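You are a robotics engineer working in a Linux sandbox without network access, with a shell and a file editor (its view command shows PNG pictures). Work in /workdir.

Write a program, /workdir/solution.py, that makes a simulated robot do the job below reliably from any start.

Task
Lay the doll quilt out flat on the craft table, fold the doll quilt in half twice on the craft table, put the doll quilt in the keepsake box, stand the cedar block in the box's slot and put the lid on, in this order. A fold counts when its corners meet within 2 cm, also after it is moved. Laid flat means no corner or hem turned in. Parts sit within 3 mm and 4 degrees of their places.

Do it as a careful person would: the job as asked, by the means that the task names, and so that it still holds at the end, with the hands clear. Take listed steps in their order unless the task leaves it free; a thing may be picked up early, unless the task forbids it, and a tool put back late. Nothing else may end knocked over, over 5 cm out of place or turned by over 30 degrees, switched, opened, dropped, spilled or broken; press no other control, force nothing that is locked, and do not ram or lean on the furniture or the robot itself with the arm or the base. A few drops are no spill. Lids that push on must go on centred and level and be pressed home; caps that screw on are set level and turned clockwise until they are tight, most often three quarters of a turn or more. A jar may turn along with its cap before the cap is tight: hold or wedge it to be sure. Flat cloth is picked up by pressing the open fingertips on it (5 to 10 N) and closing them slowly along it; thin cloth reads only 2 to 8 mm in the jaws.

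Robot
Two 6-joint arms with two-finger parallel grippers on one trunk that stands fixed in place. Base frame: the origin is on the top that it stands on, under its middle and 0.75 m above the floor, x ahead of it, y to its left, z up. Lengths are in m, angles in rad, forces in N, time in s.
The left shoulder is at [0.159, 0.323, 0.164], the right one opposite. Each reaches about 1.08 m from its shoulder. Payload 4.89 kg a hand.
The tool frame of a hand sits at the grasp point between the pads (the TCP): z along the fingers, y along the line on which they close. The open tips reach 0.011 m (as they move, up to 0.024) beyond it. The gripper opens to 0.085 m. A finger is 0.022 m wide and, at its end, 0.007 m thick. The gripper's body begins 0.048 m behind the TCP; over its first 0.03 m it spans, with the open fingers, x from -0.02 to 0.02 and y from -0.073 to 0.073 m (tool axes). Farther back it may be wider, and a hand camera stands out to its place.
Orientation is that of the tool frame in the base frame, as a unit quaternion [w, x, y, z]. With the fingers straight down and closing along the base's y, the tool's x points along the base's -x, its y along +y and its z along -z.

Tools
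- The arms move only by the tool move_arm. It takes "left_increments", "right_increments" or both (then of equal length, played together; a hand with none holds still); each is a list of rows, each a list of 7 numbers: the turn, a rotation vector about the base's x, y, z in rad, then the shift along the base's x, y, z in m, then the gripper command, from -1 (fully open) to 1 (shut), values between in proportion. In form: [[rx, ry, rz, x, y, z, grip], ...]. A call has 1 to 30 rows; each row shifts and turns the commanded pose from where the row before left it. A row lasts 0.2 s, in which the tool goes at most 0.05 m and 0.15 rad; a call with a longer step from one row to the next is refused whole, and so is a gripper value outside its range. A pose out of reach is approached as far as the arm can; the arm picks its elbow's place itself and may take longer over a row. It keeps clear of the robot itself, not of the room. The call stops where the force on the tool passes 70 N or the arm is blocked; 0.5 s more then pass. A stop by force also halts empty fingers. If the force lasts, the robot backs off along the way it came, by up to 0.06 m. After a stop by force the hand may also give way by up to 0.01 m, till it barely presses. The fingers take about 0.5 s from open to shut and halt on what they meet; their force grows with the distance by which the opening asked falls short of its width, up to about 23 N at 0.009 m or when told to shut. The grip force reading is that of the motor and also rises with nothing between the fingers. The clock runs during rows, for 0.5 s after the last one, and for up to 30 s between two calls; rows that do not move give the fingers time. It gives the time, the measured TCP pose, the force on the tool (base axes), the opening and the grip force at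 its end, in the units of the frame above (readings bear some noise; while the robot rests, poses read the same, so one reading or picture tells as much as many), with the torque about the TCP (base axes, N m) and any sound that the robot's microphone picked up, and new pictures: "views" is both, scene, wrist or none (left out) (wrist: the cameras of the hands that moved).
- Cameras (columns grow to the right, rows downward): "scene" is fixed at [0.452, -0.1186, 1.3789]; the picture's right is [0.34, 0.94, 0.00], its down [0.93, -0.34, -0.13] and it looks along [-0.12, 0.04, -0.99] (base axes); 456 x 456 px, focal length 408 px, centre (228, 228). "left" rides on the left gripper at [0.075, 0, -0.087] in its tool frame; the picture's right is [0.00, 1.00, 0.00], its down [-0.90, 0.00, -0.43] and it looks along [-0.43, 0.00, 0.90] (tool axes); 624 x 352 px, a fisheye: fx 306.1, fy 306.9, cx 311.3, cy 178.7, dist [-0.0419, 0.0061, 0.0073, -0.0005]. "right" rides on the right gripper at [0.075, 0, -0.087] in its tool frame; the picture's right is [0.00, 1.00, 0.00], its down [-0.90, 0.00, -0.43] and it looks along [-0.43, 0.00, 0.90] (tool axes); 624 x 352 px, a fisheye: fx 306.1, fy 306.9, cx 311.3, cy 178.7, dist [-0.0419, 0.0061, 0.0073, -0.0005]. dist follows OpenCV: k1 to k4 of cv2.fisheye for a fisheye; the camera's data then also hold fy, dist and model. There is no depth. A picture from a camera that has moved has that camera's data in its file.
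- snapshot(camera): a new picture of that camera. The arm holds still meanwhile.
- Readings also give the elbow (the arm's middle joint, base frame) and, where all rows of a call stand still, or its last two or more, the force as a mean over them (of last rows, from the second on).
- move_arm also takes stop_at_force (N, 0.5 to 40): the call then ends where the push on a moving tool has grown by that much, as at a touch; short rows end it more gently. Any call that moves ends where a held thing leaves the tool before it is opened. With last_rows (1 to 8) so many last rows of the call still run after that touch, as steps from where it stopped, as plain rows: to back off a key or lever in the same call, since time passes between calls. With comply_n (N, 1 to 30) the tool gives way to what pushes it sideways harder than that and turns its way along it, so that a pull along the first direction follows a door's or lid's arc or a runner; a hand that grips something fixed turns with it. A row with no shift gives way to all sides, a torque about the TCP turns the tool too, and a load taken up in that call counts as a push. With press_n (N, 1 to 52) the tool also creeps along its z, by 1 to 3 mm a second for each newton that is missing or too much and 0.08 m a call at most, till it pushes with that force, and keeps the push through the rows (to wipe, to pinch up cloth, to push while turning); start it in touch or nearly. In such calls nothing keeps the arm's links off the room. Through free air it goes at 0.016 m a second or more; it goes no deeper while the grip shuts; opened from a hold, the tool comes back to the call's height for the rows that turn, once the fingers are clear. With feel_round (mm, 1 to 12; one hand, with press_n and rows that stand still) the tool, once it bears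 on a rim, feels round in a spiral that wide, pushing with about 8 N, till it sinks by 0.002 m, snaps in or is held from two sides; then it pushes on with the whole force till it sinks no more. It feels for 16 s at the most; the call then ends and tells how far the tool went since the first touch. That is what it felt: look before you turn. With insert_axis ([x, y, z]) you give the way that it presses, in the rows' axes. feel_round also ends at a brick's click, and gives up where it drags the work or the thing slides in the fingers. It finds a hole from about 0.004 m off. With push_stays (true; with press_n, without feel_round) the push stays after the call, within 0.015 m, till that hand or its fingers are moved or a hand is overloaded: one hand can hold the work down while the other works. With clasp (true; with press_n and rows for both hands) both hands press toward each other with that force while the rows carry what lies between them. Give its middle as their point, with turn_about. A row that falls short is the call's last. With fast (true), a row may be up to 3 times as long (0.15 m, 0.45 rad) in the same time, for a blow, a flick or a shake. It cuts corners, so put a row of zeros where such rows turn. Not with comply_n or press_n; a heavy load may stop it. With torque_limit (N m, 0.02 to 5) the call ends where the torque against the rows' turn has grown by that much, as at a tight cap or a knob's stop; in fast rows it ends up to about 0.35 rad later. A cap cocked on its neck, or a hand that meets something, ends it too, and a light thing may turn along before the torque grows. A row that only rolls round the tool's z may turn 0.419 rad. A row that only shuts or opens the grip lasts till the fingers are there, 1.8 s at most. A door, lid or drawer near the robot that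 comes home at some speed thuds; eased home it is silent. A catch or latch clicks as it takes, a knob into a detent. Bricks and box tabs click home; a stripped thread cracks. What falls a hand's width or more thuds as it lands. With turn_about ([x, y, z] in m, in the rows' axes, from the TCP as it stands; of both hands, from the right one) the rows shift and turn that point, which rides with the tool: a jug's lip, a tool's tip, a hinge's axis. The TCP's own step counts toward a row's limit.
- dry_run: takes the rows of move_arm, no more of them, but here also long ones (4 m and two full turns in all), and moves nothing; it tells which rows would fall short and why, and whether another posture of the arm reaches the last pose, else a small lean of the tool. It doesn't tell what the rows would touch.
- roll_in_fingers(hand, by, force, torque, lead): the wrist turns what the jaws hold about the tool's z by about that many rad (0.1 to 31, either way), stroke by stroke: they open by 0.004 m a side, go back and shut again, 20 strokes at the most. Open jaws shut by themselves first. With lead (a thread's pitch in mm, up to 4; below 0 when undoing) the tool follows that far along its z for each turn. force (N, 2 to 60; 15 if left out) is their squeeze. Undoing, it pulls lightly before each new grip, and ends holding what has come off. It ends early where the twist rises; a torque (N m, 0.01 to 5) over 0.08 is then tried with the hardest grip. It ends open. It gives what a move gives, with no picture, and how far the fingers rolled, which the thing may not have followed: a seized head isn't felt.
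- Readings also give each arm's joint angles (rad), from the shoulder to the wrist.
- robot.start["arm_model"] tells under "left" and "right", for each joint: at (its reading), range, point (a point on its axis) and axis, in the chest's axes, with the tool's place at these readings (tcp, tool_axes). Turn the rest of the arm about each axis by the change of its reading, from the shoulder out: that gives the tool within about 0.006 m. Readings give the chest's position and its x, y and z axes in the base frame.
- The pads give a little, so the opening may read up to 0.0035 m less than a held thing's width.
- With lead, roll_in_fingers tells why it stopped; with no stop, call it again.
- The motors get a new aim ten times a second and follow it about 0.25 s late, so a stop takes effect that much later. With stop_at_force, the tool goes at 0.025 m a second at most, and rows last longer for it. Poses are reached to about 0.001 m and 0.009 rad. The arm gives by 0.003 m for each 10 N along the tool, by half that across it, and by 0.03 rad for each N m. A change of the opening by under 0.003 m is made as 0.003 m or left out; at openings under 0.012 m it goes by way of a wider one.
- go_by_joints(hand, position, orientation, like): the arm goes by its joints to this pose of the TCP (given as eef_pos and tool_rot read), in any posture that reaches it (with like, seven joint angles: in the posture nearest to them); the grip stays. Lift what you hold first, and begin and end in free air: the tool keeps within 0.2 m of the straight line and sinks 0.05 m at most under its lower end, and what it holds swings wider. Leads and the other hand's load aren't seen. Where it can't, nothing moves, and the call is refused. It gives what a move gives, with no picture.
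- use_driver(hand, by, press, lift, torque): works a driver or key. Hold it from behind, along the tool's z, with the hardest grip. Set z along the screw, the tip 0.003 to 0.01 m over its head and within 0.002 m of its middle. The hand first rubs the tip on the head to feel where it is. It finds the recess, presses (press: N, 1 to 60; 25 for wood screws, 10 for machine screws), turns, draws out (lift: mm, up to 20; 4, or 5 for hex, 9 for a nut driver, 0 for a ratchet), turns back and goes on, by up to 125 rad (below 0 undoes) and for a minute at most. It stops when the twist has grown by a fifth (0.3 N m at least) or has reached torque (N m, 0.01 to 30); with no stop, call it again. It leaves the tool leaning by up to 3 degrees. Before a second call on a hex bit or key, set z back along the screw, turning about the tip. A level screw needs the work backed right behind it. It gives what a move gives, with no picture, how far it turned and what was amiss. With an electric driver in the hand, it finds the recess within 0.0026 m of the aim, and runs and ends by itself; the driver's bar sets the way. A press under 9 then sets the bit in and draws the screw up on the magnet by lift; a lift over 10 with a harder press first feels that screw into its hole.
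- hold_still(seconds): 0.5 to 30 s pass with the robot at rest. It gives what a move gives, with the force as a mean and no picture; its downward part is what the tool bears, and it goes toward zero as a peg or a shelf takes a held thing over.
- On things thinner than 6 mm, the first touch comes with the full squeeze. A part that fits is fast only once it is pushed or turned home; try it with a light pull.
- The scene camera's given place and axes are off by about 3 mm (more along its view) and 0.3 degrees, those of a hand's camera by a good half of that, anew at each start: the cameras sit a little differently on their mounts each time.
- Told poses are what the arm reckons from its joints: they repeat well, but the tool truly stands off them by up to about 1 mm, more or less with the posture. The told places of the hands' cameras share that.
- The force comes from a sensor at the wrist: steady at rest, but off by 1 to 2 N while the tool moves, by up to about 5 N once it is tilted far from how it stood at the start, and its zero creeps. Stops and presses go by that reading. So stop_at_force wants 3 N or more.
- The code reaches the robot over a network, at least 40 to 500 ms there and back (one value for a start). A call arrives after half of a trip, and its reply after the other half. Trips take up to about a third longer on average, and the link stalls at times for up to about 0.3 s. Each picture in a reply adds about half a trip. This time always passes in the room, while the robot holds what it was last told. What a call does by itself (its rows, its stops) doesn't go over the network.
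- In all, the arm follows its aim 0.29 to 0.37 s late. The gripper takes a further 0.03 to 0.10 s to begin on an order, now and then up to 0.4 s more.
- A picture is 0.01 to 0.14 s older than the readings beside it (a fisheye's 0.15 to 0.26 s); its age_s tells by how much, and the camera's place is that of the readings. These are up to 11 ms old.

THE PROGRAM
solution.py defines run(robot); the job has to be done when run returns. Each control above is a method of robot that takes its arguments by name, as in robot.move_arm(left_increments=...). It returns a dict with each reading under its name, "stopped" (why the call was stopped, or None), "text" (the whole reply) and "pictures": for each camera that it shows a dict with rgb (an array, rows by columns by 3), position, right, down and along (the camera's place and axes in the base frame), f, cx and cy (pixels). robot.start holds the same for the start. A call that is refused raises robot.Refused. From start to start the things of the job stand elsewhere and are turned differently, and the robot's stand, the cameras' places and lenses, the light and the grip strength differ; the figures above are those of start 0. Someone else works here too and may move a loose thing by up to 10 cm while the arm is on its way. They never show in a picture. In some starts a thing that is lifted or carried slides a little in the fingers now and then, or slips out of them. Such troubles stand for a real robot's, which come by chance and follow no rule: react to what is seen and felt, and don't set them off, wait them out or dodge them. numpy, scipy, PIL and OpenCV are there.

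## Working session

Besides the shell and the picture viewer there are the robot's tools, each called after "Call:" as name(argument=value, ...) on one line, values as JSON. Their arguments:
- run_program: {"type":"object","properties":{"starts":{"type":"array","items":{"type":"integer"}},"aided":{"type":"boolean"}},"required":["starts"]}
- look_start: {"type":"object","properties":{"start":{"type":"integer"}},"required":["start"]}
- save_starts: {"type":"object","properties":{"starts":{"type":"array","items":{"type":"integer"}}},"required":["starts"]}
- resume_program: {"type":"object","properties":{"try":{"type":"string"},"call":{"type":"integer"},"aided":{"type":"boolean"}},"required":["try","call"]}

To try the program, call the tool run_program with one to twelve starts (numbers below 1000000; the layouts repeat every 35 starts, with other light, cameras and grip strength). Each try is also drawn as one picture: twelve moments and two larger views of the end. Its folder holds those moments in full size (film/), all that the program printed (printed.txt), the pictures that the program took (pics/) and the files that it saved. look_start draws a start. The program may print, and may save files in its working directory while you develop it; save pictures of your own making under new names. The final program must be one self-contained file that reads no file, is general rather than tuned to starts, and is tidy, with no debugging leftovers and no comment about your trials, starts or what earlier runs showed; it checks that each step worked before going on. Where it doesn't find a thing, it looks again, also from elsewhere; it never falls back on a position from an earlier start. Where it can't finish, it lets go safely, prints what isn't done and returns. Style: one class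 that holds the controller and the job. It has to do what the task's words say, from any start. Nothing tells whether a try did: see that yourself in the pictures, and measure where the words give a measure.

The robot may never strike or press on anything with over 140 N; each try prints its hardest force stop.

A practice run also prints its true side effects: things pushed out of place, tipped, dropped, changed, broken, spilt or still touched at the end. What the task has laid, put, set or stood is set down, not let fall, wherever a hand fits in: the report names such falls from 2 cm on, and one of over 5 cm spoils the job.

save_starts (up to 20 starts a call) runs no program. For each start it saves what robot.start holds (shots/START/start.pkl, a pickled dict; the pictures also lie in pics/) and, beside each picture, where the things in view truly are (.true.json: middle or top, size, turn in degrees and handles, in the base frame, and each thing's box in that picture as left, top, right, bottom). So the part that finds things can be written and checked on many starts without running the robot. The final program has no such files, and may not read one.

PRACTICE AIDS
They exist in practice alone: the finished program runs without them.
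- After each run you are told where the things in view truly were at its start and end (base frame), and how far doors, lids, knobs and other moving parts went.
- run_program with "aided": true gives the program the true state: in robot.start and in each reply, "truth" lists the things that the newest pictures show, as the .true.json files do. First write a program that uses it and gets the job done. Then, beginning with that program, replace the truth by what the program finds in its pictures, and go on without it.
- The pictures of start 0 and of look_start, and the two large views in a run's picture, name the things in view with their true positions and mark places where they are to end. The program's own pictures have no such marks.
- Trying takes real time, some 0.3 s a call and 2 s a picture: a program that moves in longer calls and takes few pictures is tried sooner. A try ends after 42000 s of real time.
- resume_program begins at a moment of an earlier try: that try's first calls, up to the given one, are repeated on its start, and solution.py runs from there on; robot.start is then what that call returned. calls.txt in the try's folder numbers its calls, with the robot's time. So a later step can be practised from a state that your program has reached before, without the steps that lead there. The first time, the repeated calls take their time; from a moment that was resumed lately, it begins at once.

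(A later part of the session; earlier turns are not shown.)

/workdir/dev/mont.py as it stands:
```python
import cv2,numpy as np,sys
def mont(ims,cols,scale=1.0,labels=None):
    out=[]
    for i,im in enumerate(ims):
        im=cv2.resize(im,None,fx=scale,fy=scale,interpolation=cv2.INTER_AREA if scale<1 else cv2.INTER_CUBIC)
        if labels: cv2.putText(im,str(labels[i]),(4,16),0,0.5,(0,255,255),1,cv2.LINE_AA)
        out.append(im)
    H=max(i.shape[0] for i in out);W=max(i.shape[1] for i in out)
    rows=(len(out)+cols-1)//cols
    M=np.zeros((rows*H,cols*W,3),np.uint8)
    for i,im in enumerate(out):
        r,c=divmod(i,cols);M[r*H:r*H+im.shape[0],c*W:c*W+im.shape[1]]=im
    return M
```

```bash
cd /workdir; ls -R runs/004_start26 | head -70; cat runs/004_start26/calls.txt; head -c 9000 runs/004_start26/printed.txt
```

```text
runs/004_start26:
b1.pkl
b2.pkl
c1.pkl
calls.txt
film
film.png
k1.pkl
k2.pkl
k3.pkl
k4.pkl
k4s.pkl
k5.pkl
k5l.pkl
k5s.pkl
k6s.pkl
l1.pkl
pics
printed.txt
q1.pkl
solution.py

runs/004_start26/film:
00_0s.png
01_8s.png
02_13s.png
03_19s.png
04_25s.png
05_25s.png
06_25s.png
07_29s.png
08_38s.png
09_43s.png
10_43s.png
11_44s.png

runs/004_start26/pics:
000_left.json
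000_left.png
000_right.json
000_right.png
000_scene.json
000_scene.png
002_left.json
002_left.png
003_right.json
003_right.png
006_left.json
006_left.png
007_right.json
007_right.png
009_left.json
009_left.png
015_right.json
015_right.png
017_right.json
017_right.png
019_right.json
019_right.png
022_right.json
022_right.png
023_scene.json
023_scene.png
025_right.json
025_right.png
026_scene.json
026_scene.png
028_left.json
028_left.png
035_scene.json
1 4.5 s move_arm
2 4.6 s snapshot
3 4.8 s snapshot
4 7.8 s move_arm
5 7.9 s snapshot
6 8.1 s snapshot
7 11.3 s move_arm
8 11.4 s snapshot
9 13.3 s move_arm
10 17.0 s move_arm
11 18.6 s move_arm
12 18.8 s snapshot
13 19.8 s move_arm
14 19.9 s snapshot
15 23.3 s move_arm
16 23.4 s snapshot
17 24.6 s move_arm
18 24.7 s snapshot
19 25.0 s snapshot
20 28.3 s move_arm
21 28.4 s snapshot
22 28.6 s snapshot
23 32.0 s move_arm
24 32.1 s snapshot
25 33.1 s move_arm
26 37.5 s move_arm
27 39.9 s move_arm
28 43.3 s move_arm
29 43.4 s snapshot
/workdir/runs/004_start26 ['.link', 'solution.py', 'printed.txt', 'pics'] True
[{'name': 'doll quilt', 'centre': [0.477, 0.092, 0.02], 'corners': [[0.351, 0.157, 0.009], [0.357, 0.024, 0.001], [0.563, 0.019, 0.02], [0.513, 0.234, 0.001]], 'top_z': 0.056, 'own_corners': [[0.492, 0.048, 0.001], [0.572, 0.166, 0.016], [0.513, 0.234, 0.001], [0.388, 0.005, 0.005]], 'lies_open': 0.31}, {'name': 'craft table', 'top': [0.29, 0.1, 0.0], 'size': [1.19, 0.79], 'yaw': 90.0}, {'name': 'keepsake box', 'top': [0.486, -0.168, 0.006], 'size': [0.25, 0.25], 'yaw': -16.0}, {'name': 'keepsake box', 'centre': [0.491, -0.149, 0.032], 'size': [0.266, 0.306, 0.064], 'yaw': -16.0, 'tilt': 0, 'foot_top_z': [0.0, 0.064]}, {'name': 'cedar block', 'centre': [0.681, 0.455, 0.009], 'size': [0.05, 0.018, 0.044], 'yaw': -63.0, 'tilt':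 90, 'foot_top_z': [0.0, 0.018]}, {'name': 'keepsake box lid', 'centre': [0.38, 0.484, 0.022], 'size': [0.266, 0.306, 0.044], 'yaw': 99.0, 'tilt': 0, 'foot_top_z': [0.0, 0.044]}]
clock: 4.5
left_eef_pos: [0.5516, 0.0919, 0.1687]
left_tool_rot: [-0.222, 0.001, 0.975, 0.001]
left_wrist_force: [0.1, -0.3, 0.6]
left_torque: [0.06, -0.03, -0.06]
left_opening: 0.0853
left_gripper_force: 0.1
left_joint angles: [0.305, 0.49, 0.0, 1.365, 1.426, 1.442, 0.274]
left_elbow: [0.249, 0.3532, 0.539]
right_eef_pos: [0.5901, -0.1996, 0.2194]
right_tool_rot: [-0.221, -0.001, 0.975, -0.001]
right_wrist_force: [-0.5, -0.3, -0.3]
right_torque: [0.02, -0.05, -0.02]
right_opening: 0.0853
right_gripper_force: 0.0
right_joint angles: [0.134, 0.442, 0.0, 1.302, 1.302, 1.515, 0.119]
right_elbow: [0.2389, -0.389, 0.5479]
left joints allow a turn about the tool's z of: [3.316, -2.793]
right joints allow a turn about the tool's z of: [2.793, -3.142]
chest position: [-0.0001, 0.0, 0.1641]
chest axes: [[1.0, -0.0001, 0.0], [0.0001, 1.0, 0.0], [0.0, 0.0, 1.0]]
q1 [{'name': 'doll quilt', 'centre': [0.477, 0.092, 0.02], 'corners': [[0.351, 0.157, 0.009], [0.357, 0.024, 0.001], [0.563, 0.019, 0.02], [0.513, 0.234, 0.001]], 'top_z': 0.056, 'own_corners': [[0.492, 0.048, 0.001], [0.572, 0.166, 0.016], [0.513, 0.234, 0.001], [0.388, 0.005, 0.005]], 'lies_open': 0.31}]
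taken dict_keys(['stopped', 'text', 'taken', 'truth', 'pictures'])
b1 [{'name': 'doll quilt', 'centre': [0.477, 0.092, 0.02], 'corners': [[0.351, 0.157, 0.009], [0.357, 0.024, 0.001], [0.563, 0.019, 0.02], [0.513, 0.234, 0.001]], 'top_z': 0.056, 'own_corners': [[0.492, 0.048, 0.001], [0.572, 0.166, 0.016], [0.513, 0.234, 0.001], [0.388, 0.005, 0.005]], 'lies_open': 0.31}]
c1 [{'name': 'doll quilt', 'centre': [0.477, 0.092, 0.02], 'corners': [[0.351, 0.157, 0.009], [0.357, 0.024, 0.001], [0.563, 0.019, 0.02], [0.513, 0.234, 0.001]], 'top_z': 0.056, 'own_corners': [[0.492, 0.048, 0.001], [0.572, 0.166, 0.016], [0.513, 0.234, 0.001], [0.388, 0.005, 0.005]], 'lies_open': 0.31}]
b2 [{'name': 'doll quilt', 'centre': [0.477, 0.092, 0.02], 'corners': [[0.351, 0.157, 0.009], [0.357, 0.024, 0.001], [0.563, 0.019, 0.02], [0.513, 0.234, 0.001]], 'top_z': 0.056, 'own_corners': [[0.492, 0.048, 0.001], [0.572, 0.166, 0.016], [0.513, 0.234, 0.001], [0.388, 0.005, 0.005]], 'lies_open': 0.31}]
l1 [{'name': 'doll quilt', 'centre': [0.477, 0.092, 0.02], 'corners': [[0.351, 0.157, 0.009], [0.357, 0.024, 0.001], [0.563, 0.019, 0.02], [0.513, 0.234, 0.001]], 'top_z': 0.056, 'own_corners': [[0.492, 0.048, 0.001], [0.572, 0.166, 0.016], [0.513, 0.234, 0.001], [0.388, 0.005, 0.005]], 'lies_open': 0.31}]
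stopped stopped in row 4 (right hand): the force on the tool passed its limit at 91 N (the readings are from after the stop); the commanded pose is now the measured one
k1 [{'name': 'doll quilt', 'centre': [0.477, 0.092, 0.02], 'corners': [[0.351, 0.157, 0.009], [0.357, 0.024, 0.001], [0.563, 0.019, 0.02], [0.513, 0.234, 0.001]], 'top_z': 0.056, 'own_corners': [[0.492, 0.048, 0.001], [0.572, 0.166, 0.016], [0.513, 0.234, 0.001], [0.388, 0.005, 0.005]], 'lies_open': 0.31}]
stopped stopped in row 1 (right hand): the force on the tool changed by as much as was asked; the commanded pose now lies on the row's line, as far along as the tool got
clock: 19.8
left_eef_pos: [0.4508, 0.6502, 0.3009]
left_tool_rot: [0.001, -0.002, 1.0, 0.002]
left_wrist_force: [-0.3, -0.1, -0.1]
left_torque: [0.0, -0.04, -0.02]
left_opening: 0.0853
left_gripper_force: 0.0
left_joint angles: [-0.831, -0.134, 0.0, 1.815, 1.682, 1.573, -0.827]
left_elbow: [0.0268, 0.373, 0.585]
right_eef_pos: [0.3881, 0.0052, 0.0857]
right_tool_rot: [-0.002, 0.001, 1.0, -0.006]
right_wrist_force: [-0.4, -0.8, 1.0]
right_torque: [0.01, -0.02, -0.02]
right_opening: 0.0424
right_gripper_force: 0.0
right_joint angles: [0.665, 0.278, 0.0, 1.965, 2.232, 1.578, 0.667]
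right_elbow: [0.1468, -0.3429, 0.573]
right joints allow a turn about the tool's z of: [2.269, -3.665]
chest position: [-0.0001, 0.0, 0.1641]
chest axes: [[1.0, 0.0, 0.0], [0.0, 1.0, 0.0], [0.0, 0.0, 1.0]]
stops so far: 1, the hardest at 91 N
stopped in row 1 (right hand): the force on the tool changed by as much as was asked; the commanded pose now lies on the row's line, as far along as the tool got
k2 [{'name': 'doll quilt', 'centre': [0.477, 0.092, 0.02], 'corners': [[0.351, 0.157, 0.009], [0.357, 0.024, 0.001], [0.563, 0.019, 0.02], [0.513, 0.234, 0.001]], 'top_z': 0.056, 'own_corners': [[0.492, 0.048, 0.001], [0.572, 0.166, 0.016], [0.513, 0.234, 0.001], [0.388, 0.005, 0.005]], 'lies_open': 0.31}]
clock: 23.3
left_eef_pos: [0.4508, 0.6502, 0.3009]
left_tool_rot: [0.001, -0.002, 1.0, 0.002]
left_wrist_force: [0.1, -0.3, 0.0]
left_mean force: [-0.15, -0.25, 0.07]
left_torque: [0.03, 0.03, -0.02]
left_opening: 0.0853
left_gripper_force: 0.2
left_joint angles: [-0.831, -0.134, 0.0, 1.815, 1.682, 1.573, -0.827]
left_elbow: [0.0268, 0.373, 0.585]
right_eef_pos: [0.3882, 0.0058, 0.088]
right_tool_rot: [0.0, 0.0, 1.0, 0.001]
right_wrist_force: [-1.2, 0.6, 6.7]
right_mean force: [-1.03, -0.26, 7.23]
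right_torque: [0.11, -0.06, 0.0]
right_opening: 0.0
right_gripper_force: 18.9
right_joint angles: [0.661, 0.271, 0.0, 1.972, 2.244, 1.569, 0.663]
right_elbow: [0.1449, -0.3451, 0.5741]
right joints allow a turn about the tool's z of: [2.269, -3.665]
chest position: [-0.0001, 0.0, 0.1641]
chest axes: [[1.0, 0.0, 0.0001], [0.0, 1.0, 0.0], [-0.0001, 0.0, 1.0]]
stops so far: 1, the hardest at 91 N
k3 [{'name': 'doll quilt', 'centre': [0.477, 0.093, 0.02], 'corners': [[0.351, 0.158, 0.008], [0.357, 0.024, 0.003], [0.563, 0.019, 0.02], [0.513, 0.234, 0.001]], 'top_z': 0.057, 'own_corners': [[0.492, 0.048, 0.001], [0.572, 0.166, 0.016], [0.513, 0.234, 0.001], [0.389, 0.006, 0.007]], 'lies_open': 0.3}]
stopped stopped in row 3 (right hand): the held thing left the tool; the commanded pose is now the measured one
clock: 24.6
left_eef_pos: [0.4509, 0.6502, 0.3009]
left_tool_rot: [0.001, -0.002, 1.0, 0.002]
left_wrist_force: [-0.2, -0.2, 0.1]
left_torque: [0.02, -0.02, -0.02]
left_opening: 0.0853
left_gripper_force: 0.1
left_joint angles: [-0.831, -0.134, 0.0, 1.815, 1.684, 1.573, -0.827]
left_elbow: [0.0268, 0.373, 0.585]
right_eef_pos: [0.4052, 0.0318, 0.1568]
right_tool_rot: [-0.001, 0.0, 1.0, -0.004]
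right_wrist_force: [-0.4, -0.2, -0.2]
right_torque: [0.02, -0.06, -0.02]
right_opening: 0.0
right_gripper_force: 23.8
right_joint angles: [0.682, 0.248, 0.0, 1.791, 2.033, 1.576, 0.684]
right_elbow: [0.1359, -0.3491, 0.5761]
right joints allow a turn about the tool's z of: [2.269, -3.665]
chest position: [-0.0001, 0.0, 0.1641]
chest axes: [[1.0, 0.0, 0.0], [0.0, 1.0, 0.0], [0.0, 0.0, 1.0]]
stops so far: 1, the hardest at 91 N
stopped in row 3 (right hand): the held thing left the tool; the commanded pose is now the measured one
k4 [{'name': 'doll quilt', 'centre': [0.477, 0.093, 0.02], 'corners': [[0.351, 0.158, 0.008], [0.357, 0.024, 0.003], [0.563, 0.019, 0.02], [0.513, 0.234, 0.001]], 'top_z': 0.057, 'own_corners': [[0.492, 0.048, 0.001], [0.572, 0.166, 0.016], [0.513, 0.234, 0.001], [0.389, 0.006, 0.007]], 'lies_open': 0.3}]
k4s [{'name': 'doll quilt', 'centre': [0.477, 0.093, 0.02], 'corners': [[0.351, 0.158, 0.008], [0.357, 0.024, 0.003], [0.563, 0.019, 0.02], [0.513, 0.234, 0.001]], 'top_z': 0.057, 'own_corners': [[0.492, 0.048, 0.001], [0.572, 0.166, 0.016], [0.513, 0.234, 0.001], [0.389, 0.006, 0.007]], 'lies_open': 0.3}]
clock: 28.3
left_eef_pos: [0.4508, 0.6503, 0.3009]
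left_tool_rot: [0.001, -0.002, 1.0, 0.002]
left_wrist_force: [-0.2, -0.3, 0.0]
left_torque: [0.03, -0.02, -0.02]
left_opening: 0.0853
left_gripper_force: 0.0
left_joint angles: [-0.831, -0.134, 0.0, 1.815, 1.682, 1.573, -0.827]
left_elbow: [0.0268, 0.373, 0.585]
right_eef_pos: [0.4342, 0.0794, 0.5617]
right_tool_rot: [0.002, 0.0, 1.0, 0.002]
right_wrist_force: [-0.1, 0.1, -0.2]
right_torque: [-0.03, -0.03, 0.0]
right_opening: 0.0
right_gripper_force: 23.5
right_joint angles: [0.712, 0.654, 0.0, 0.037, 0.696, 1.571, 0.71]
right_elbow: [0.2511, -0.2459, 0.501]
right hand out of reach, approached as far as the arm can: row 12 (row 12: joint 3 at its end (1 is at the sh
```

View /workdir/runs/004_start26/film.png

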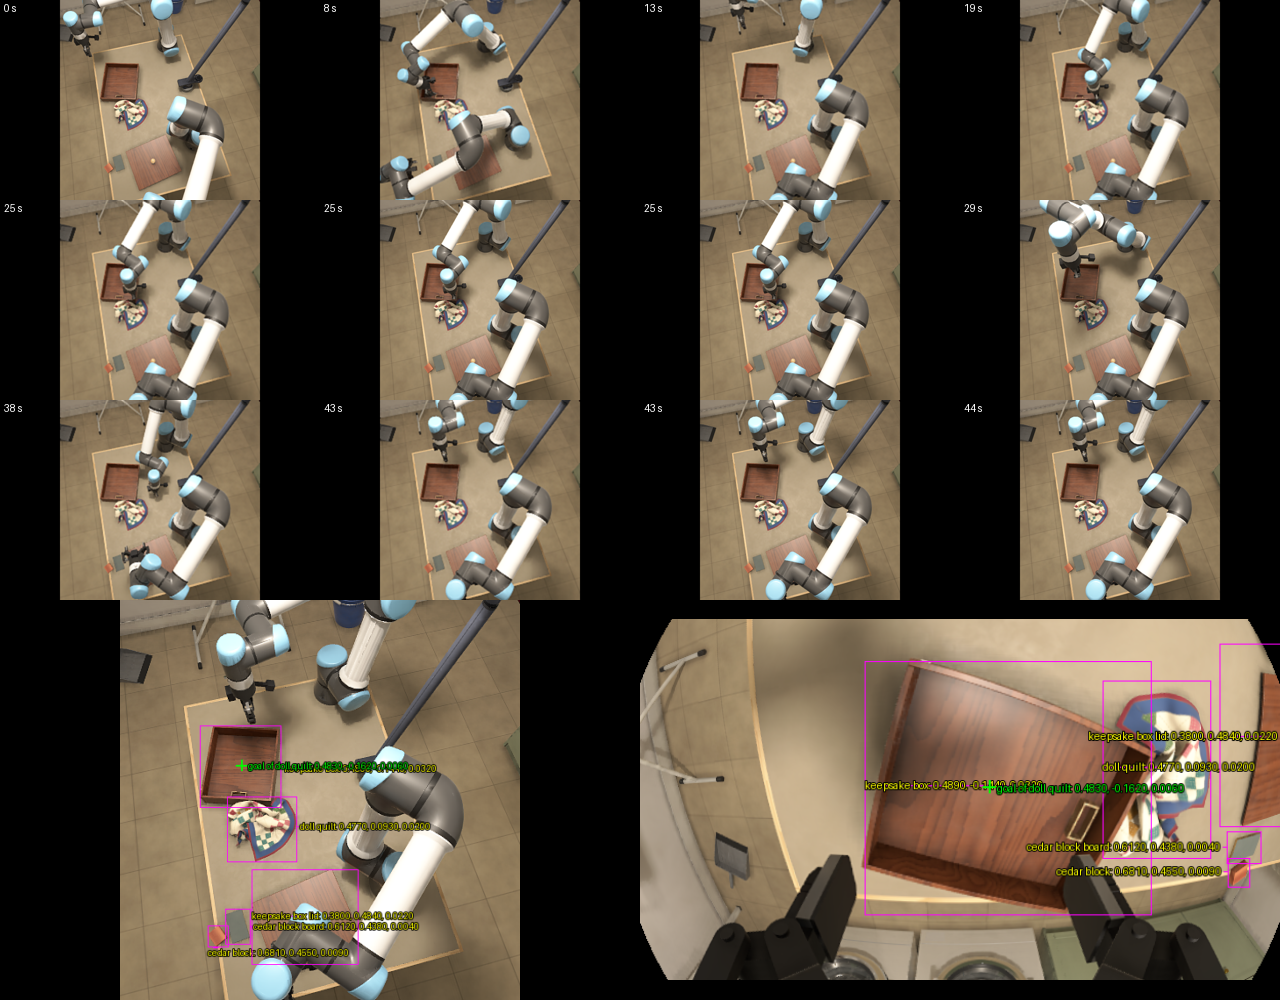

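```bash
cd /workdir; python3 - <<'E'
import sys;sys.path.insert(0,'dev')
from mont import *
d='runs/004_start26/pics/'
n=['002_left','003_right','006_left','007_right','009_left','015_right']
cv2.imwrite('viz/a.png',mont([cv2.imread(d+x+'.png') for x in n],2,1.5,n))
E
```

```text
(no output)
```

View /workdir/viz/a.png

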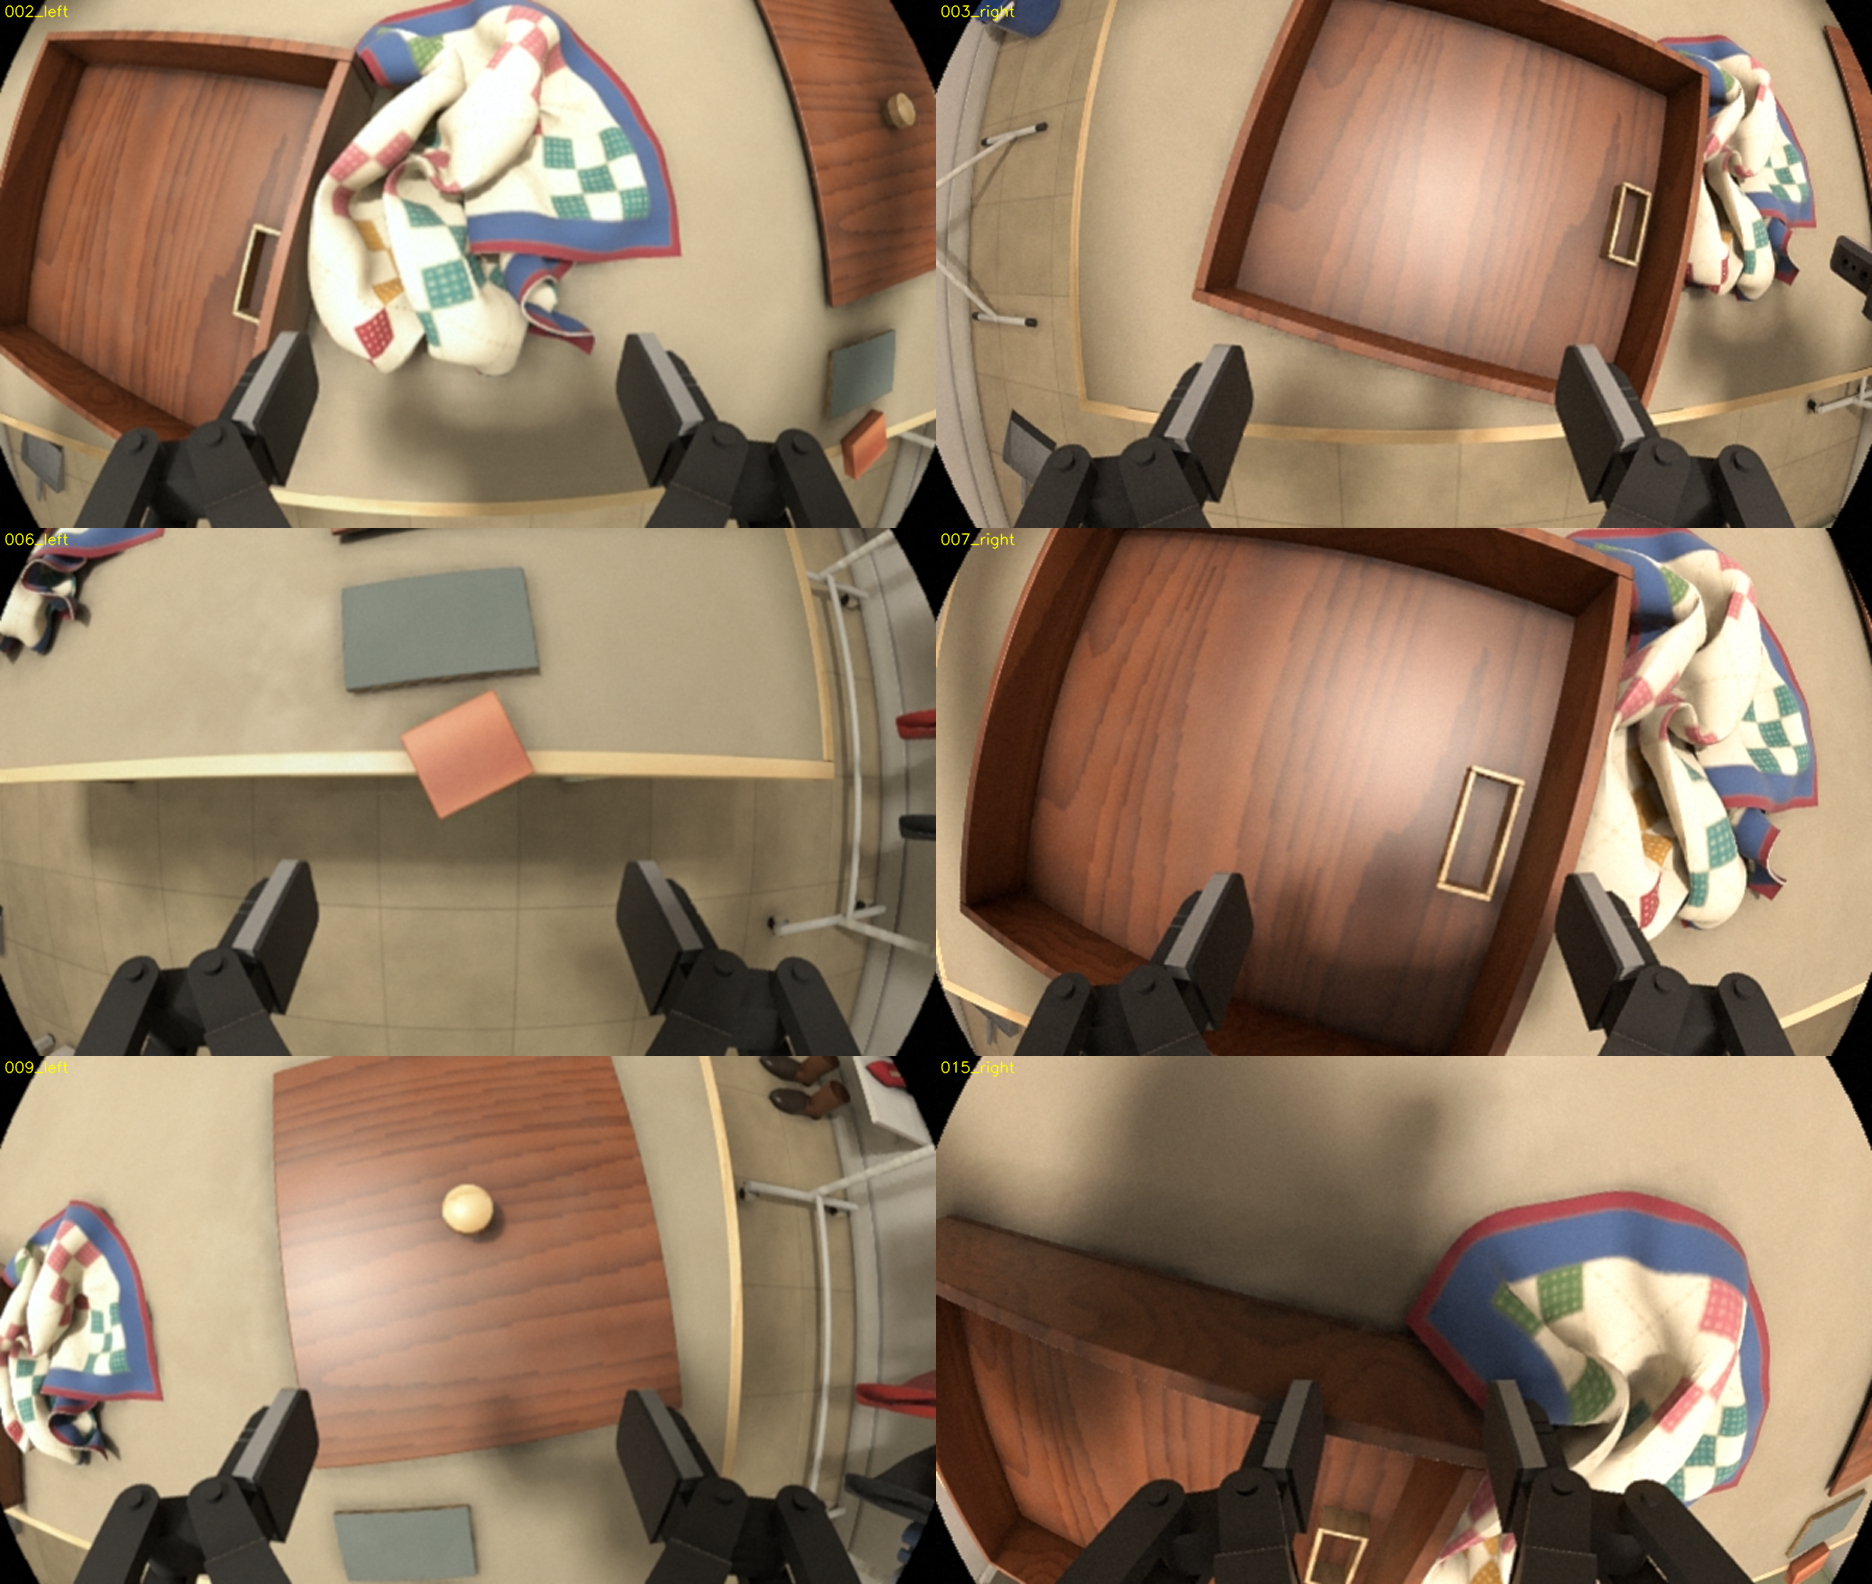

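```bash
cd /workdir; cat > dev/base.py <<'E'
import numpy as np, pickle, os, time
from scipy.spatial.transform import Rotation as Rot
np.set_printoptions(precision=3,suppress=True,linewidth=200)
DOWN=np.diag([-1.,1,-1])
def ori(yaw=0,pitch=0,roll=0):
    return Rot.from_euler('z',yaw,degrees=True).as_matrix()@Rot.from_euler('y',pitch,degrees=True).as_matrix()@Rot.from_euler('x',roll,degrees=True).as_matrix()@DOWN
def G(w): return float(np.clip(1-2*w/0.085,-1,1))
class B:
    def __init__(s,r,g=None):
        s.r=r;s.o=r.start;s.n=0;s.t0=time.time();s.truth=r.start.get('truth')
        if 'left_opening' not in s.o: s.o=r.hold_still(seconds=0.5)
        s.g={h:(1 if s.o[h+'_gripper_force']>10 else G(s.o[h+'_opening'])) for h in ('left','right')}
    def pose(s,h):
        q=s.o[h+'_tool_rot'];return np.array(s.o[h+'_eef_pos']),Rot.from_quat([q[1],q[2],q[3],q[0]]).as_matrix()
    def raw(s,rows,**kw):
        n=len(next(iter(rows.values())))
        for i in range(0,n,30):
            s.o=s.r.move_arm(**{h+'_increments':[[float(x) for x in r] for r in v[i:i+30]] for h,v in rows.items()},**kw)
            for h,v in rows.items(): s.g[h]=v[i:i+30][-1][6]
            if s.o.get('truth'): s.truth=s.o['truth']
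            for l in s.o['text'].split('\n'):
                if 'reach' in l or 'sound' in l or 'heard' in l: print('   !',l)
            if s.o['stopped']: print('   stopped',s.o['stopped'][:110]);break
        return s.o
    def path(s,pts,step=0.04,hold=0,kw={}):
        rows={h:[] for h in pts[0]}
        cur={h:s.pose(h) for h in rows}; gg=dict(s.g)
        for t in pts:
            d={};n=1
            for h,(p,R,g) in t.items():
                p0,R0=cur[h]
                p=p0 if p is None else np.array(p,float); R=R0 if R is None else R
                dp=p-p0; dr=Rot.from_matrix(R@R0.T).as_rotvec()
                cur[h]=(p,R)
                if g is not None: gg[h]=g
                d[h]=(dr,dp); n=max(n,int(np.ceil(np.linalg.norm(dp)/step)),int(np.ceil(np.linalg.norm(dr)/0.14)))
            for h,(dr,dp) in d.items(): rows[h]+=[list(dr/n)+list(dp/n)+[gg[h]]]*n
        for h in rows: rows[h]+=[[0]*6+[gg[h]]]*hold
        return s.raw(rows,**kw)
    def go(s,step=0.04,hold=0,kw={},**t):
        return s.path([t],step,hold,kw)
    def q(s):
        r=[x for x in s.truth if x['name']=='doll quilt']
        return r[0] if r else None
    def T(s,name): return [x for x in s.truth if x['name']==name][-1]
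    def st(s,tag=''):
        o=s.o
        print(f"{tag} t={o['clock']} real={time.time()-s.t0:.0f}",*[f"{h[0]}: p{np.array(o[h+'_eef_pos'])} f{np.array(o[h+'_wrist_force'])} w{o[h+'_opening']} g{o[h+'_gripper_force']}" for h in ('left','right')])
    def snap(s,c,name=''):
        o=s.r.snapshot(camera=c)
        if o.get('truth'): s.truth=o['truth']
        s.n+=1
        pickle.dump(o,open(f'p{s.n:02d}_{name}.pkl','wb'))
        q=s.q() if s.truth else None
        if q: print(s.n,name,c,q['own_corners'],q['lies_open'],q['top_z'],{k:v for k,v in q.items() if k not in('name','centre','corners','own_corners','lies_open','top_z')})
        return o
    def pinch(s,hands,press=7,n=6):
        rows={h:[[0]*6+[g] for g in np.linspace(s.g[h],1,n+1)[1:]]+[[0]*6+[1]]*2 for h in hands}
        return s.raw(rows,press_n=press)
E
cat > dev/show.py <<'E'
import sys,glob,pickle,os
sys.path.insert(0,'/workdir/dev')
from mont import *
run=sorted(glob.glob(f'/workdir/runs/{sys.argv[1]}*'))[-1] if sys.argv[1]!='last' else sorted(glob.glob('/workdir/runs/*'))[-1]
cols=int(sys.argv[2]) if len(sys.argv)>2 else 3
sc=float(sys.argv[3]) if len(sys.argv)>3 else 1
fs=sorted(glob.glob(run+'/p*.pkl'))
if len(sys.argv)>4: fs=[f for f in fs if int(os.path.basename(f)[1:].split('_')[0]) in [int(x) for x in sys.argv[4].split(',')]]
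ims=[];lab=[]
for f in fs:
    o=pickle.load(open(f,'rb'))
    for c,p in o['pictures'].items():
        im=p['rgb'][:,:,::-1].copy()
        if c=='scene': im=im[52:404]
        ims.append(im);lab.append(os.path.basename(f)[:-4]+' '+c)
cv2.imwrite('/workdir/viz/a.png',mont(ims,cols,sc,lab))
E
cat > solution.py <<'E'
import sys;sys.path.insert(0,'/workdir/dev')
from base import *
def run(robot):
    b=B(robot)
    c=np.array(b.q()['own_corners'])
    k=c[2]+[-0.015,-0.02,0]
    b.go(left=([k[0],k[1],0.08],ori(-30),G(0.04)),right=([0.55,-0.35,0.3],ori(0),-1));b.st()
    b.snap('left','above')
    b.go(left=([k[0],k[1],0.035],None,None));b.st()
    b.go(left=([k[0],k[1],0.0],None,None),kw=dict(stop_at_force=4));b.st('touch')
    b.snap('left','touch')
    b.pinch(['left']);b.st('pinch')
    b.snap('left','pinch')
    b.go(left=([0.45,0.15,0.15],None,None));b.st()
    b.snap('left','lift')
    b.go(left=([0.42,0.1,0.4],None,None));b.st()
    b.snap('scene','lift')
    b.go(left=([0.42,0.1,0.62],ori(-90,-45),None),right=([0.42,-0.25,0.35],ori(90,-65),-1),hold=3);b.st()
    b.snap('right','hang');b.snap('left','hang');b.snap('scene','hang')
    b.go(right=([0.42,-0.25,0.2],ori(90,-65),-1));b.st()
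    b.snap('right','hang')
    b.go(left=([0.62,0.1,0.6],ori(-60,-30),None),right=([0.55,-0.35,0.3],ori(0),-1));b.st()
    b.go(left=([0.22,0.1,0.04],ori(-60,0),None));b.st()
    b.go(left=(None,None,G(0.04)),hold=2)
    b.go(left=([0.22,0.1,0.2],None,None))
    b.go(left=([0.55,0.1,0.35],ori(0,25),None))
    b.snap('left','laid')
    b.go(left=([0.45,0.6,0.35],ori(0),None))
    b.snap('scene','laid');b.st()
E
```

```text
(no output)
```

Call:
run_program(starts=[26], aided=true)

```text
start 26: the program ran to its end; ended at 43 s after 25 calls; force stops 0; side effects: none; picture: runs/005_start26/film.png
truly, at the start (base frame, m): doll quilt middle [0.477, 0.092, 0.02], its own corners [[0.492, 0.048, 0.001], [0.572, 0.166, 0.016], [0.513, 0.234, 0.001], [0.388, 0.005, 0.005]], 31% lying open; craft table top [0.29, 0.1, 0.0], turned 90.0 degrees; keepsake box top [0.486, -0.168, 0.006], turned -16.0 degrees; keepsake box middle [0.491, -0.149, 0.032], turned -16.0 degrees; cedar block middle [0.681, 0.455, 0.009], turned -63.0 degrees; keepsake box lid middle [0.38, 0.484, 0.022], turned 99.0 degrees
truly, at the end (base frame, m): doll quilt middle [0.479, 0.096, 0.019], its own corners [[0.492, 0.048, 0.001], [0.572, 0.165, 0.018], [0.514, 0.242, 0.001], [0.387, 0.005, 0.004]], 32% lying open; craft table top [0.29, 0.1, 0.0], turned 90.0 degrees; keepsake box top [0.486, -0.168, 0.006], turned -16.0 degrees; keepsake box middle [0.491, -0.149, 0.032], turned -16.0 degrees; cedar block middle [0.681, 0.455, 0.009], turned -63.0 degrees; keepsake box lid middle [0.38, 0.484, 0.022], turned 99.0 degrees; cedar block board middle [0.612, 0.438, 0.004], turned 96.0 degrees
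349  0.3  ] f[-0.1 -0.2  0. ] w0.0853 g0.1
   stopped stopped in row 1 (left hand): the force on the tool changed by as much as was asked; the commanded pose now li
touch t=6.9 real=9 l: p[0.498 0.214 0.025] f[-0.4 -0.1  2.7] w0.0405 g0.1 r: p[ 0.551 -0.349  0.3  ] f[ 0.   0.  -0.2] w0.0853 g0.0
2 touch left [[0.492, 0.048, 0.001], [0.572, 0.166, 0.016], [0.514, 0.236, 0.001], [0.388, 0.005, 0.005]] 0.31 0.056 {}
pinch t=14.4 real=28 l: p[0.498 0.214 0.026] f[ 0.1 -1.3  6.9] w0.0 g9.7 r: p[ 0.551 -0.349  0.3  ] f[-0.2 -0.1 -0.2] w0.0853 g0.1
3 pinch left [[0.492, 0.048, 0.001], [0.572, 0.165, 0.018], [0.502, 0.22, 0.001], [0.387, 0.005, 0.005]] 0.31 0.056 {}
 t=16.2 real=32 l: p[0.449 0.151 0.147] f[0.3 0.2 0. ] w0.0 g10.6 r: p[ 0.551 -0.349  0.3  ] f[-0.1 -0.1 -0.1] w0.0853 g0.0
4 lift left [[0.492, 0.048, 0.001], [0.572, 0.165, 0.018], [0.514, 0.242, 0.001], [0.387, 0.005, 0.004]] 0.32 0.056 {}
 t=18.5 real=34 l: p[0.42 0.1  0.4 ] f[ 0.4  0.2 -0.1] w0.0 g10.5 r: p[ 0.551 -0.349  0.3  ] f[-0.2 -0.1 -0.1] w0.0853 g0.1
5 lift scene [[0.492, 0.048, 0.001], [0.572, 0.165, 0.018], [0.514, 0.242, 0.001], [0.387, 0.005, 0.004]] 0.32 0.056 {}
 t=22.8 real=37 l: p[0.421 0.1   0.619] f[ 0.5 -0.4  0. ] w0.0 g10.2 r: p[ 0.421 -0.25   0.351] f[0.3 0.5 1.4] w0.0853 g0.1
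6 hang right [[0.492, 0.048, 0.001], [0.572, 0.165, 0.018], [0.514, 0.242, 0.001], [0.387, 0.005, 0.004]] 0.32 0.056 {}
7 hang left [[0.492, 0.048, 0.001], [0.572, 0.165, 0.018], [0.514, 0.242, 0.001], [0.387, 0.005, 0.004]] 0.32 0.056 {}
8 hang scene [[0.492, 0.048, 0.001], [0.572, 0.165, 0.018], [0.514, 0.242, 0.001], [0.387, 0.005, 0.004]] 0.32 0.056 {}
 t=25.0 real=41 l: p[0.421 0.1   0.619] f[ 0.6 -0.2 -0.1] w0.0 g10.4 r: p[ 0.419 -0.251  0.199] f[0.  0.  1.3] w0.0853 g0.0
9 hang right [[0.492, 0.048, 0.001], [0.572, 0.165, 0.018], [0.514, 0.242, 0.001], [0.387, 0.005, 0.004]] 0.32 0.056 {}
 t=28.8 real=44 l: p[0.62  0.1   0.599] f[ 0.  -0.4  0.5] w0.0 g10.7 r: p[ 0.551 -0.35   0.301] f[-0.2 -0.6 -0.1] w0.0853 g0.0
 t=33.1 real=47 l: p[0.22 0.1  0.04] f[ 0.5 -0.7  0.5] w0.0 g10.4 r: p[ 0.551 -0.35   0.301] f[-0.3 -0.4 -0.1] w0.0853 g0.0
10 laid left [[0.492, 0.048, 0.001], [0.572, 0.165, 0.018], [0.514, 0.242, 0.001], [0.387, 0.005, 0.004]] 0.32 0.056 {}
11 laid scene [[0.492, 0.048, 0.001], [0.572, 0.165, 0.018], [0.514, 0.242, 0.001], [0.387, 0.005, 0.004]] 0.32 0.056 {}
 t=42.6 real=54 l: p[0.45  0.601 0.349] f[-0.1 -0.8 -0.2] w0.04 g0.0 r: p[ 0.551 -0.35   0.301] f[-0.2 -0.3  0.1] w0.0853 g0.1
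```

```bash
cd /workdir; python3 dev/show.py last 3
```

```text
(no output)
```

View /workdir/viz/a.png

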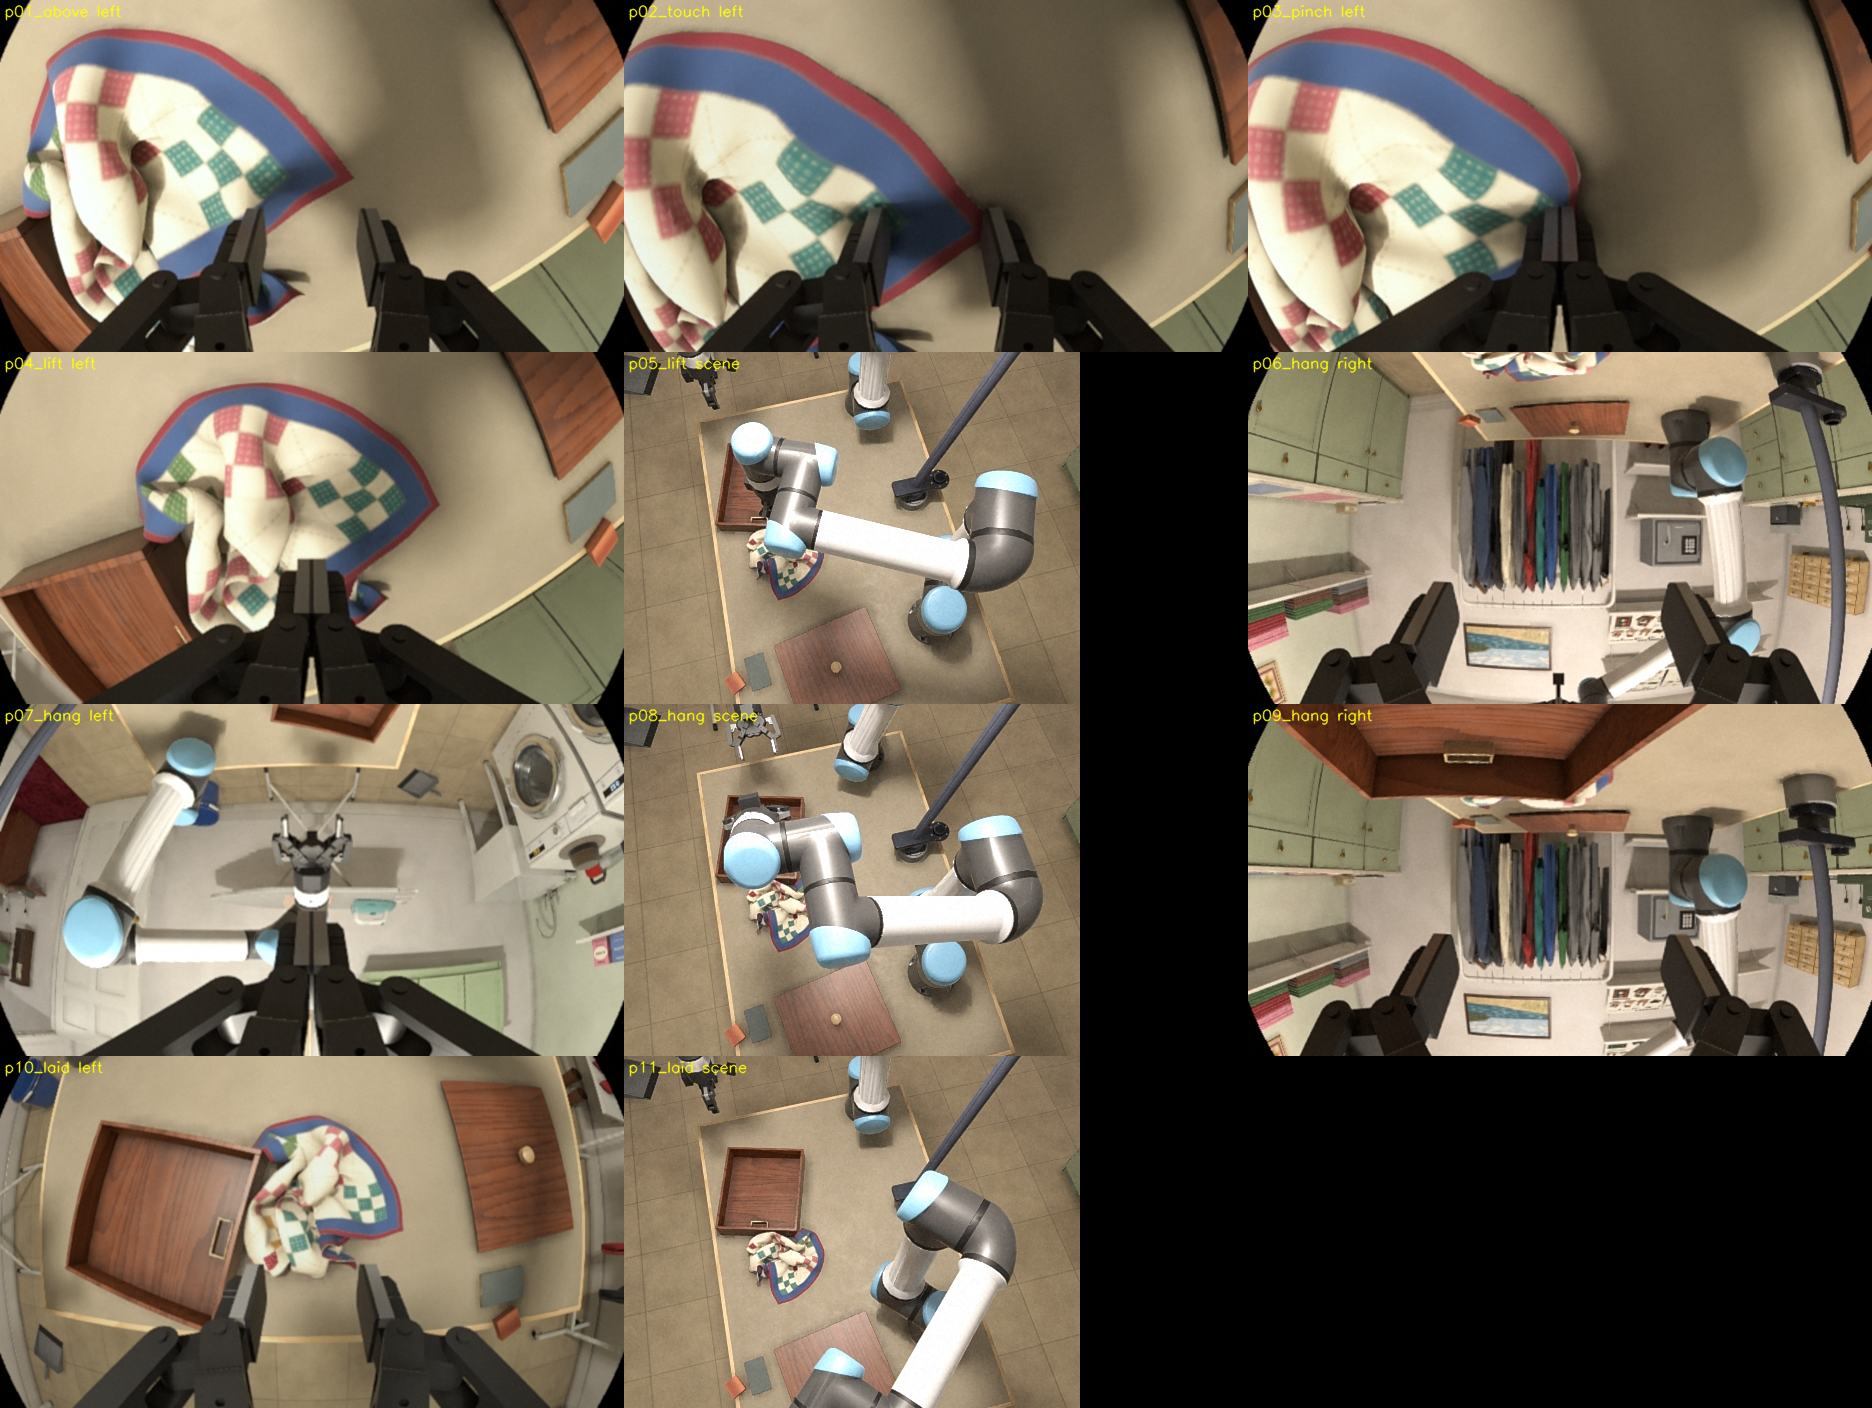

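```bash
cd /workdir; cat > solution.py <<'E'
import sys;sys.path.insert(0,'/workdir/dev')
from base import *
def trial(b,h,k,yaw,w,press,tag,n=6):
    b.go(**{h:([k[0],k[1],0.08],ori(yaw),G(w))})
    b.go(**{h:([k[0],k[1],0.035],None,None)})
    b.go(**{h:([k[0],k[1],0.0],None,None)},kw=dict(stop_at_force=4));b.st('touch '+tag)
    b.snap(h,tag+'touch')
    b.pinch([h],press,n);b.st('pinch')
    b.snap(h,tag+'pinch')
    b.go(**{h:([k[0],k[1],0.07],None,None)});b.st('lift')
    b.snap(h,tag+'lift')
    b.go(**{h:([k[0],k[1],0.03],None,None)})
    b.go(**{h:(None,None,G(0.05))},hold=3)
    b.go(**{h:([k[0],k[1],0.08],None,None)})
def run(robot):
    b=B(robot)
    u=np.array([-np.cos(np.radians(42)),-np.sin(np.radians(42)),0])
    b.go(left=([0.5,0.22,0.15],None,None),right=([0.55,-0.35,0.3],ori(0),-1))
    for tag,d,yaw,w,press in [('A',0.035,42,0.045,7),('B',0.045,-48,0.07,7),('C',0.02,-48,0.07,7),('D',0.05,42,0.07,7)]:
        c=np.array(b.q()['own_corners'])
        trial(b,'left',c[2]+u*d,yaw,w,press,tag)
E
```

```text
(no output)
```

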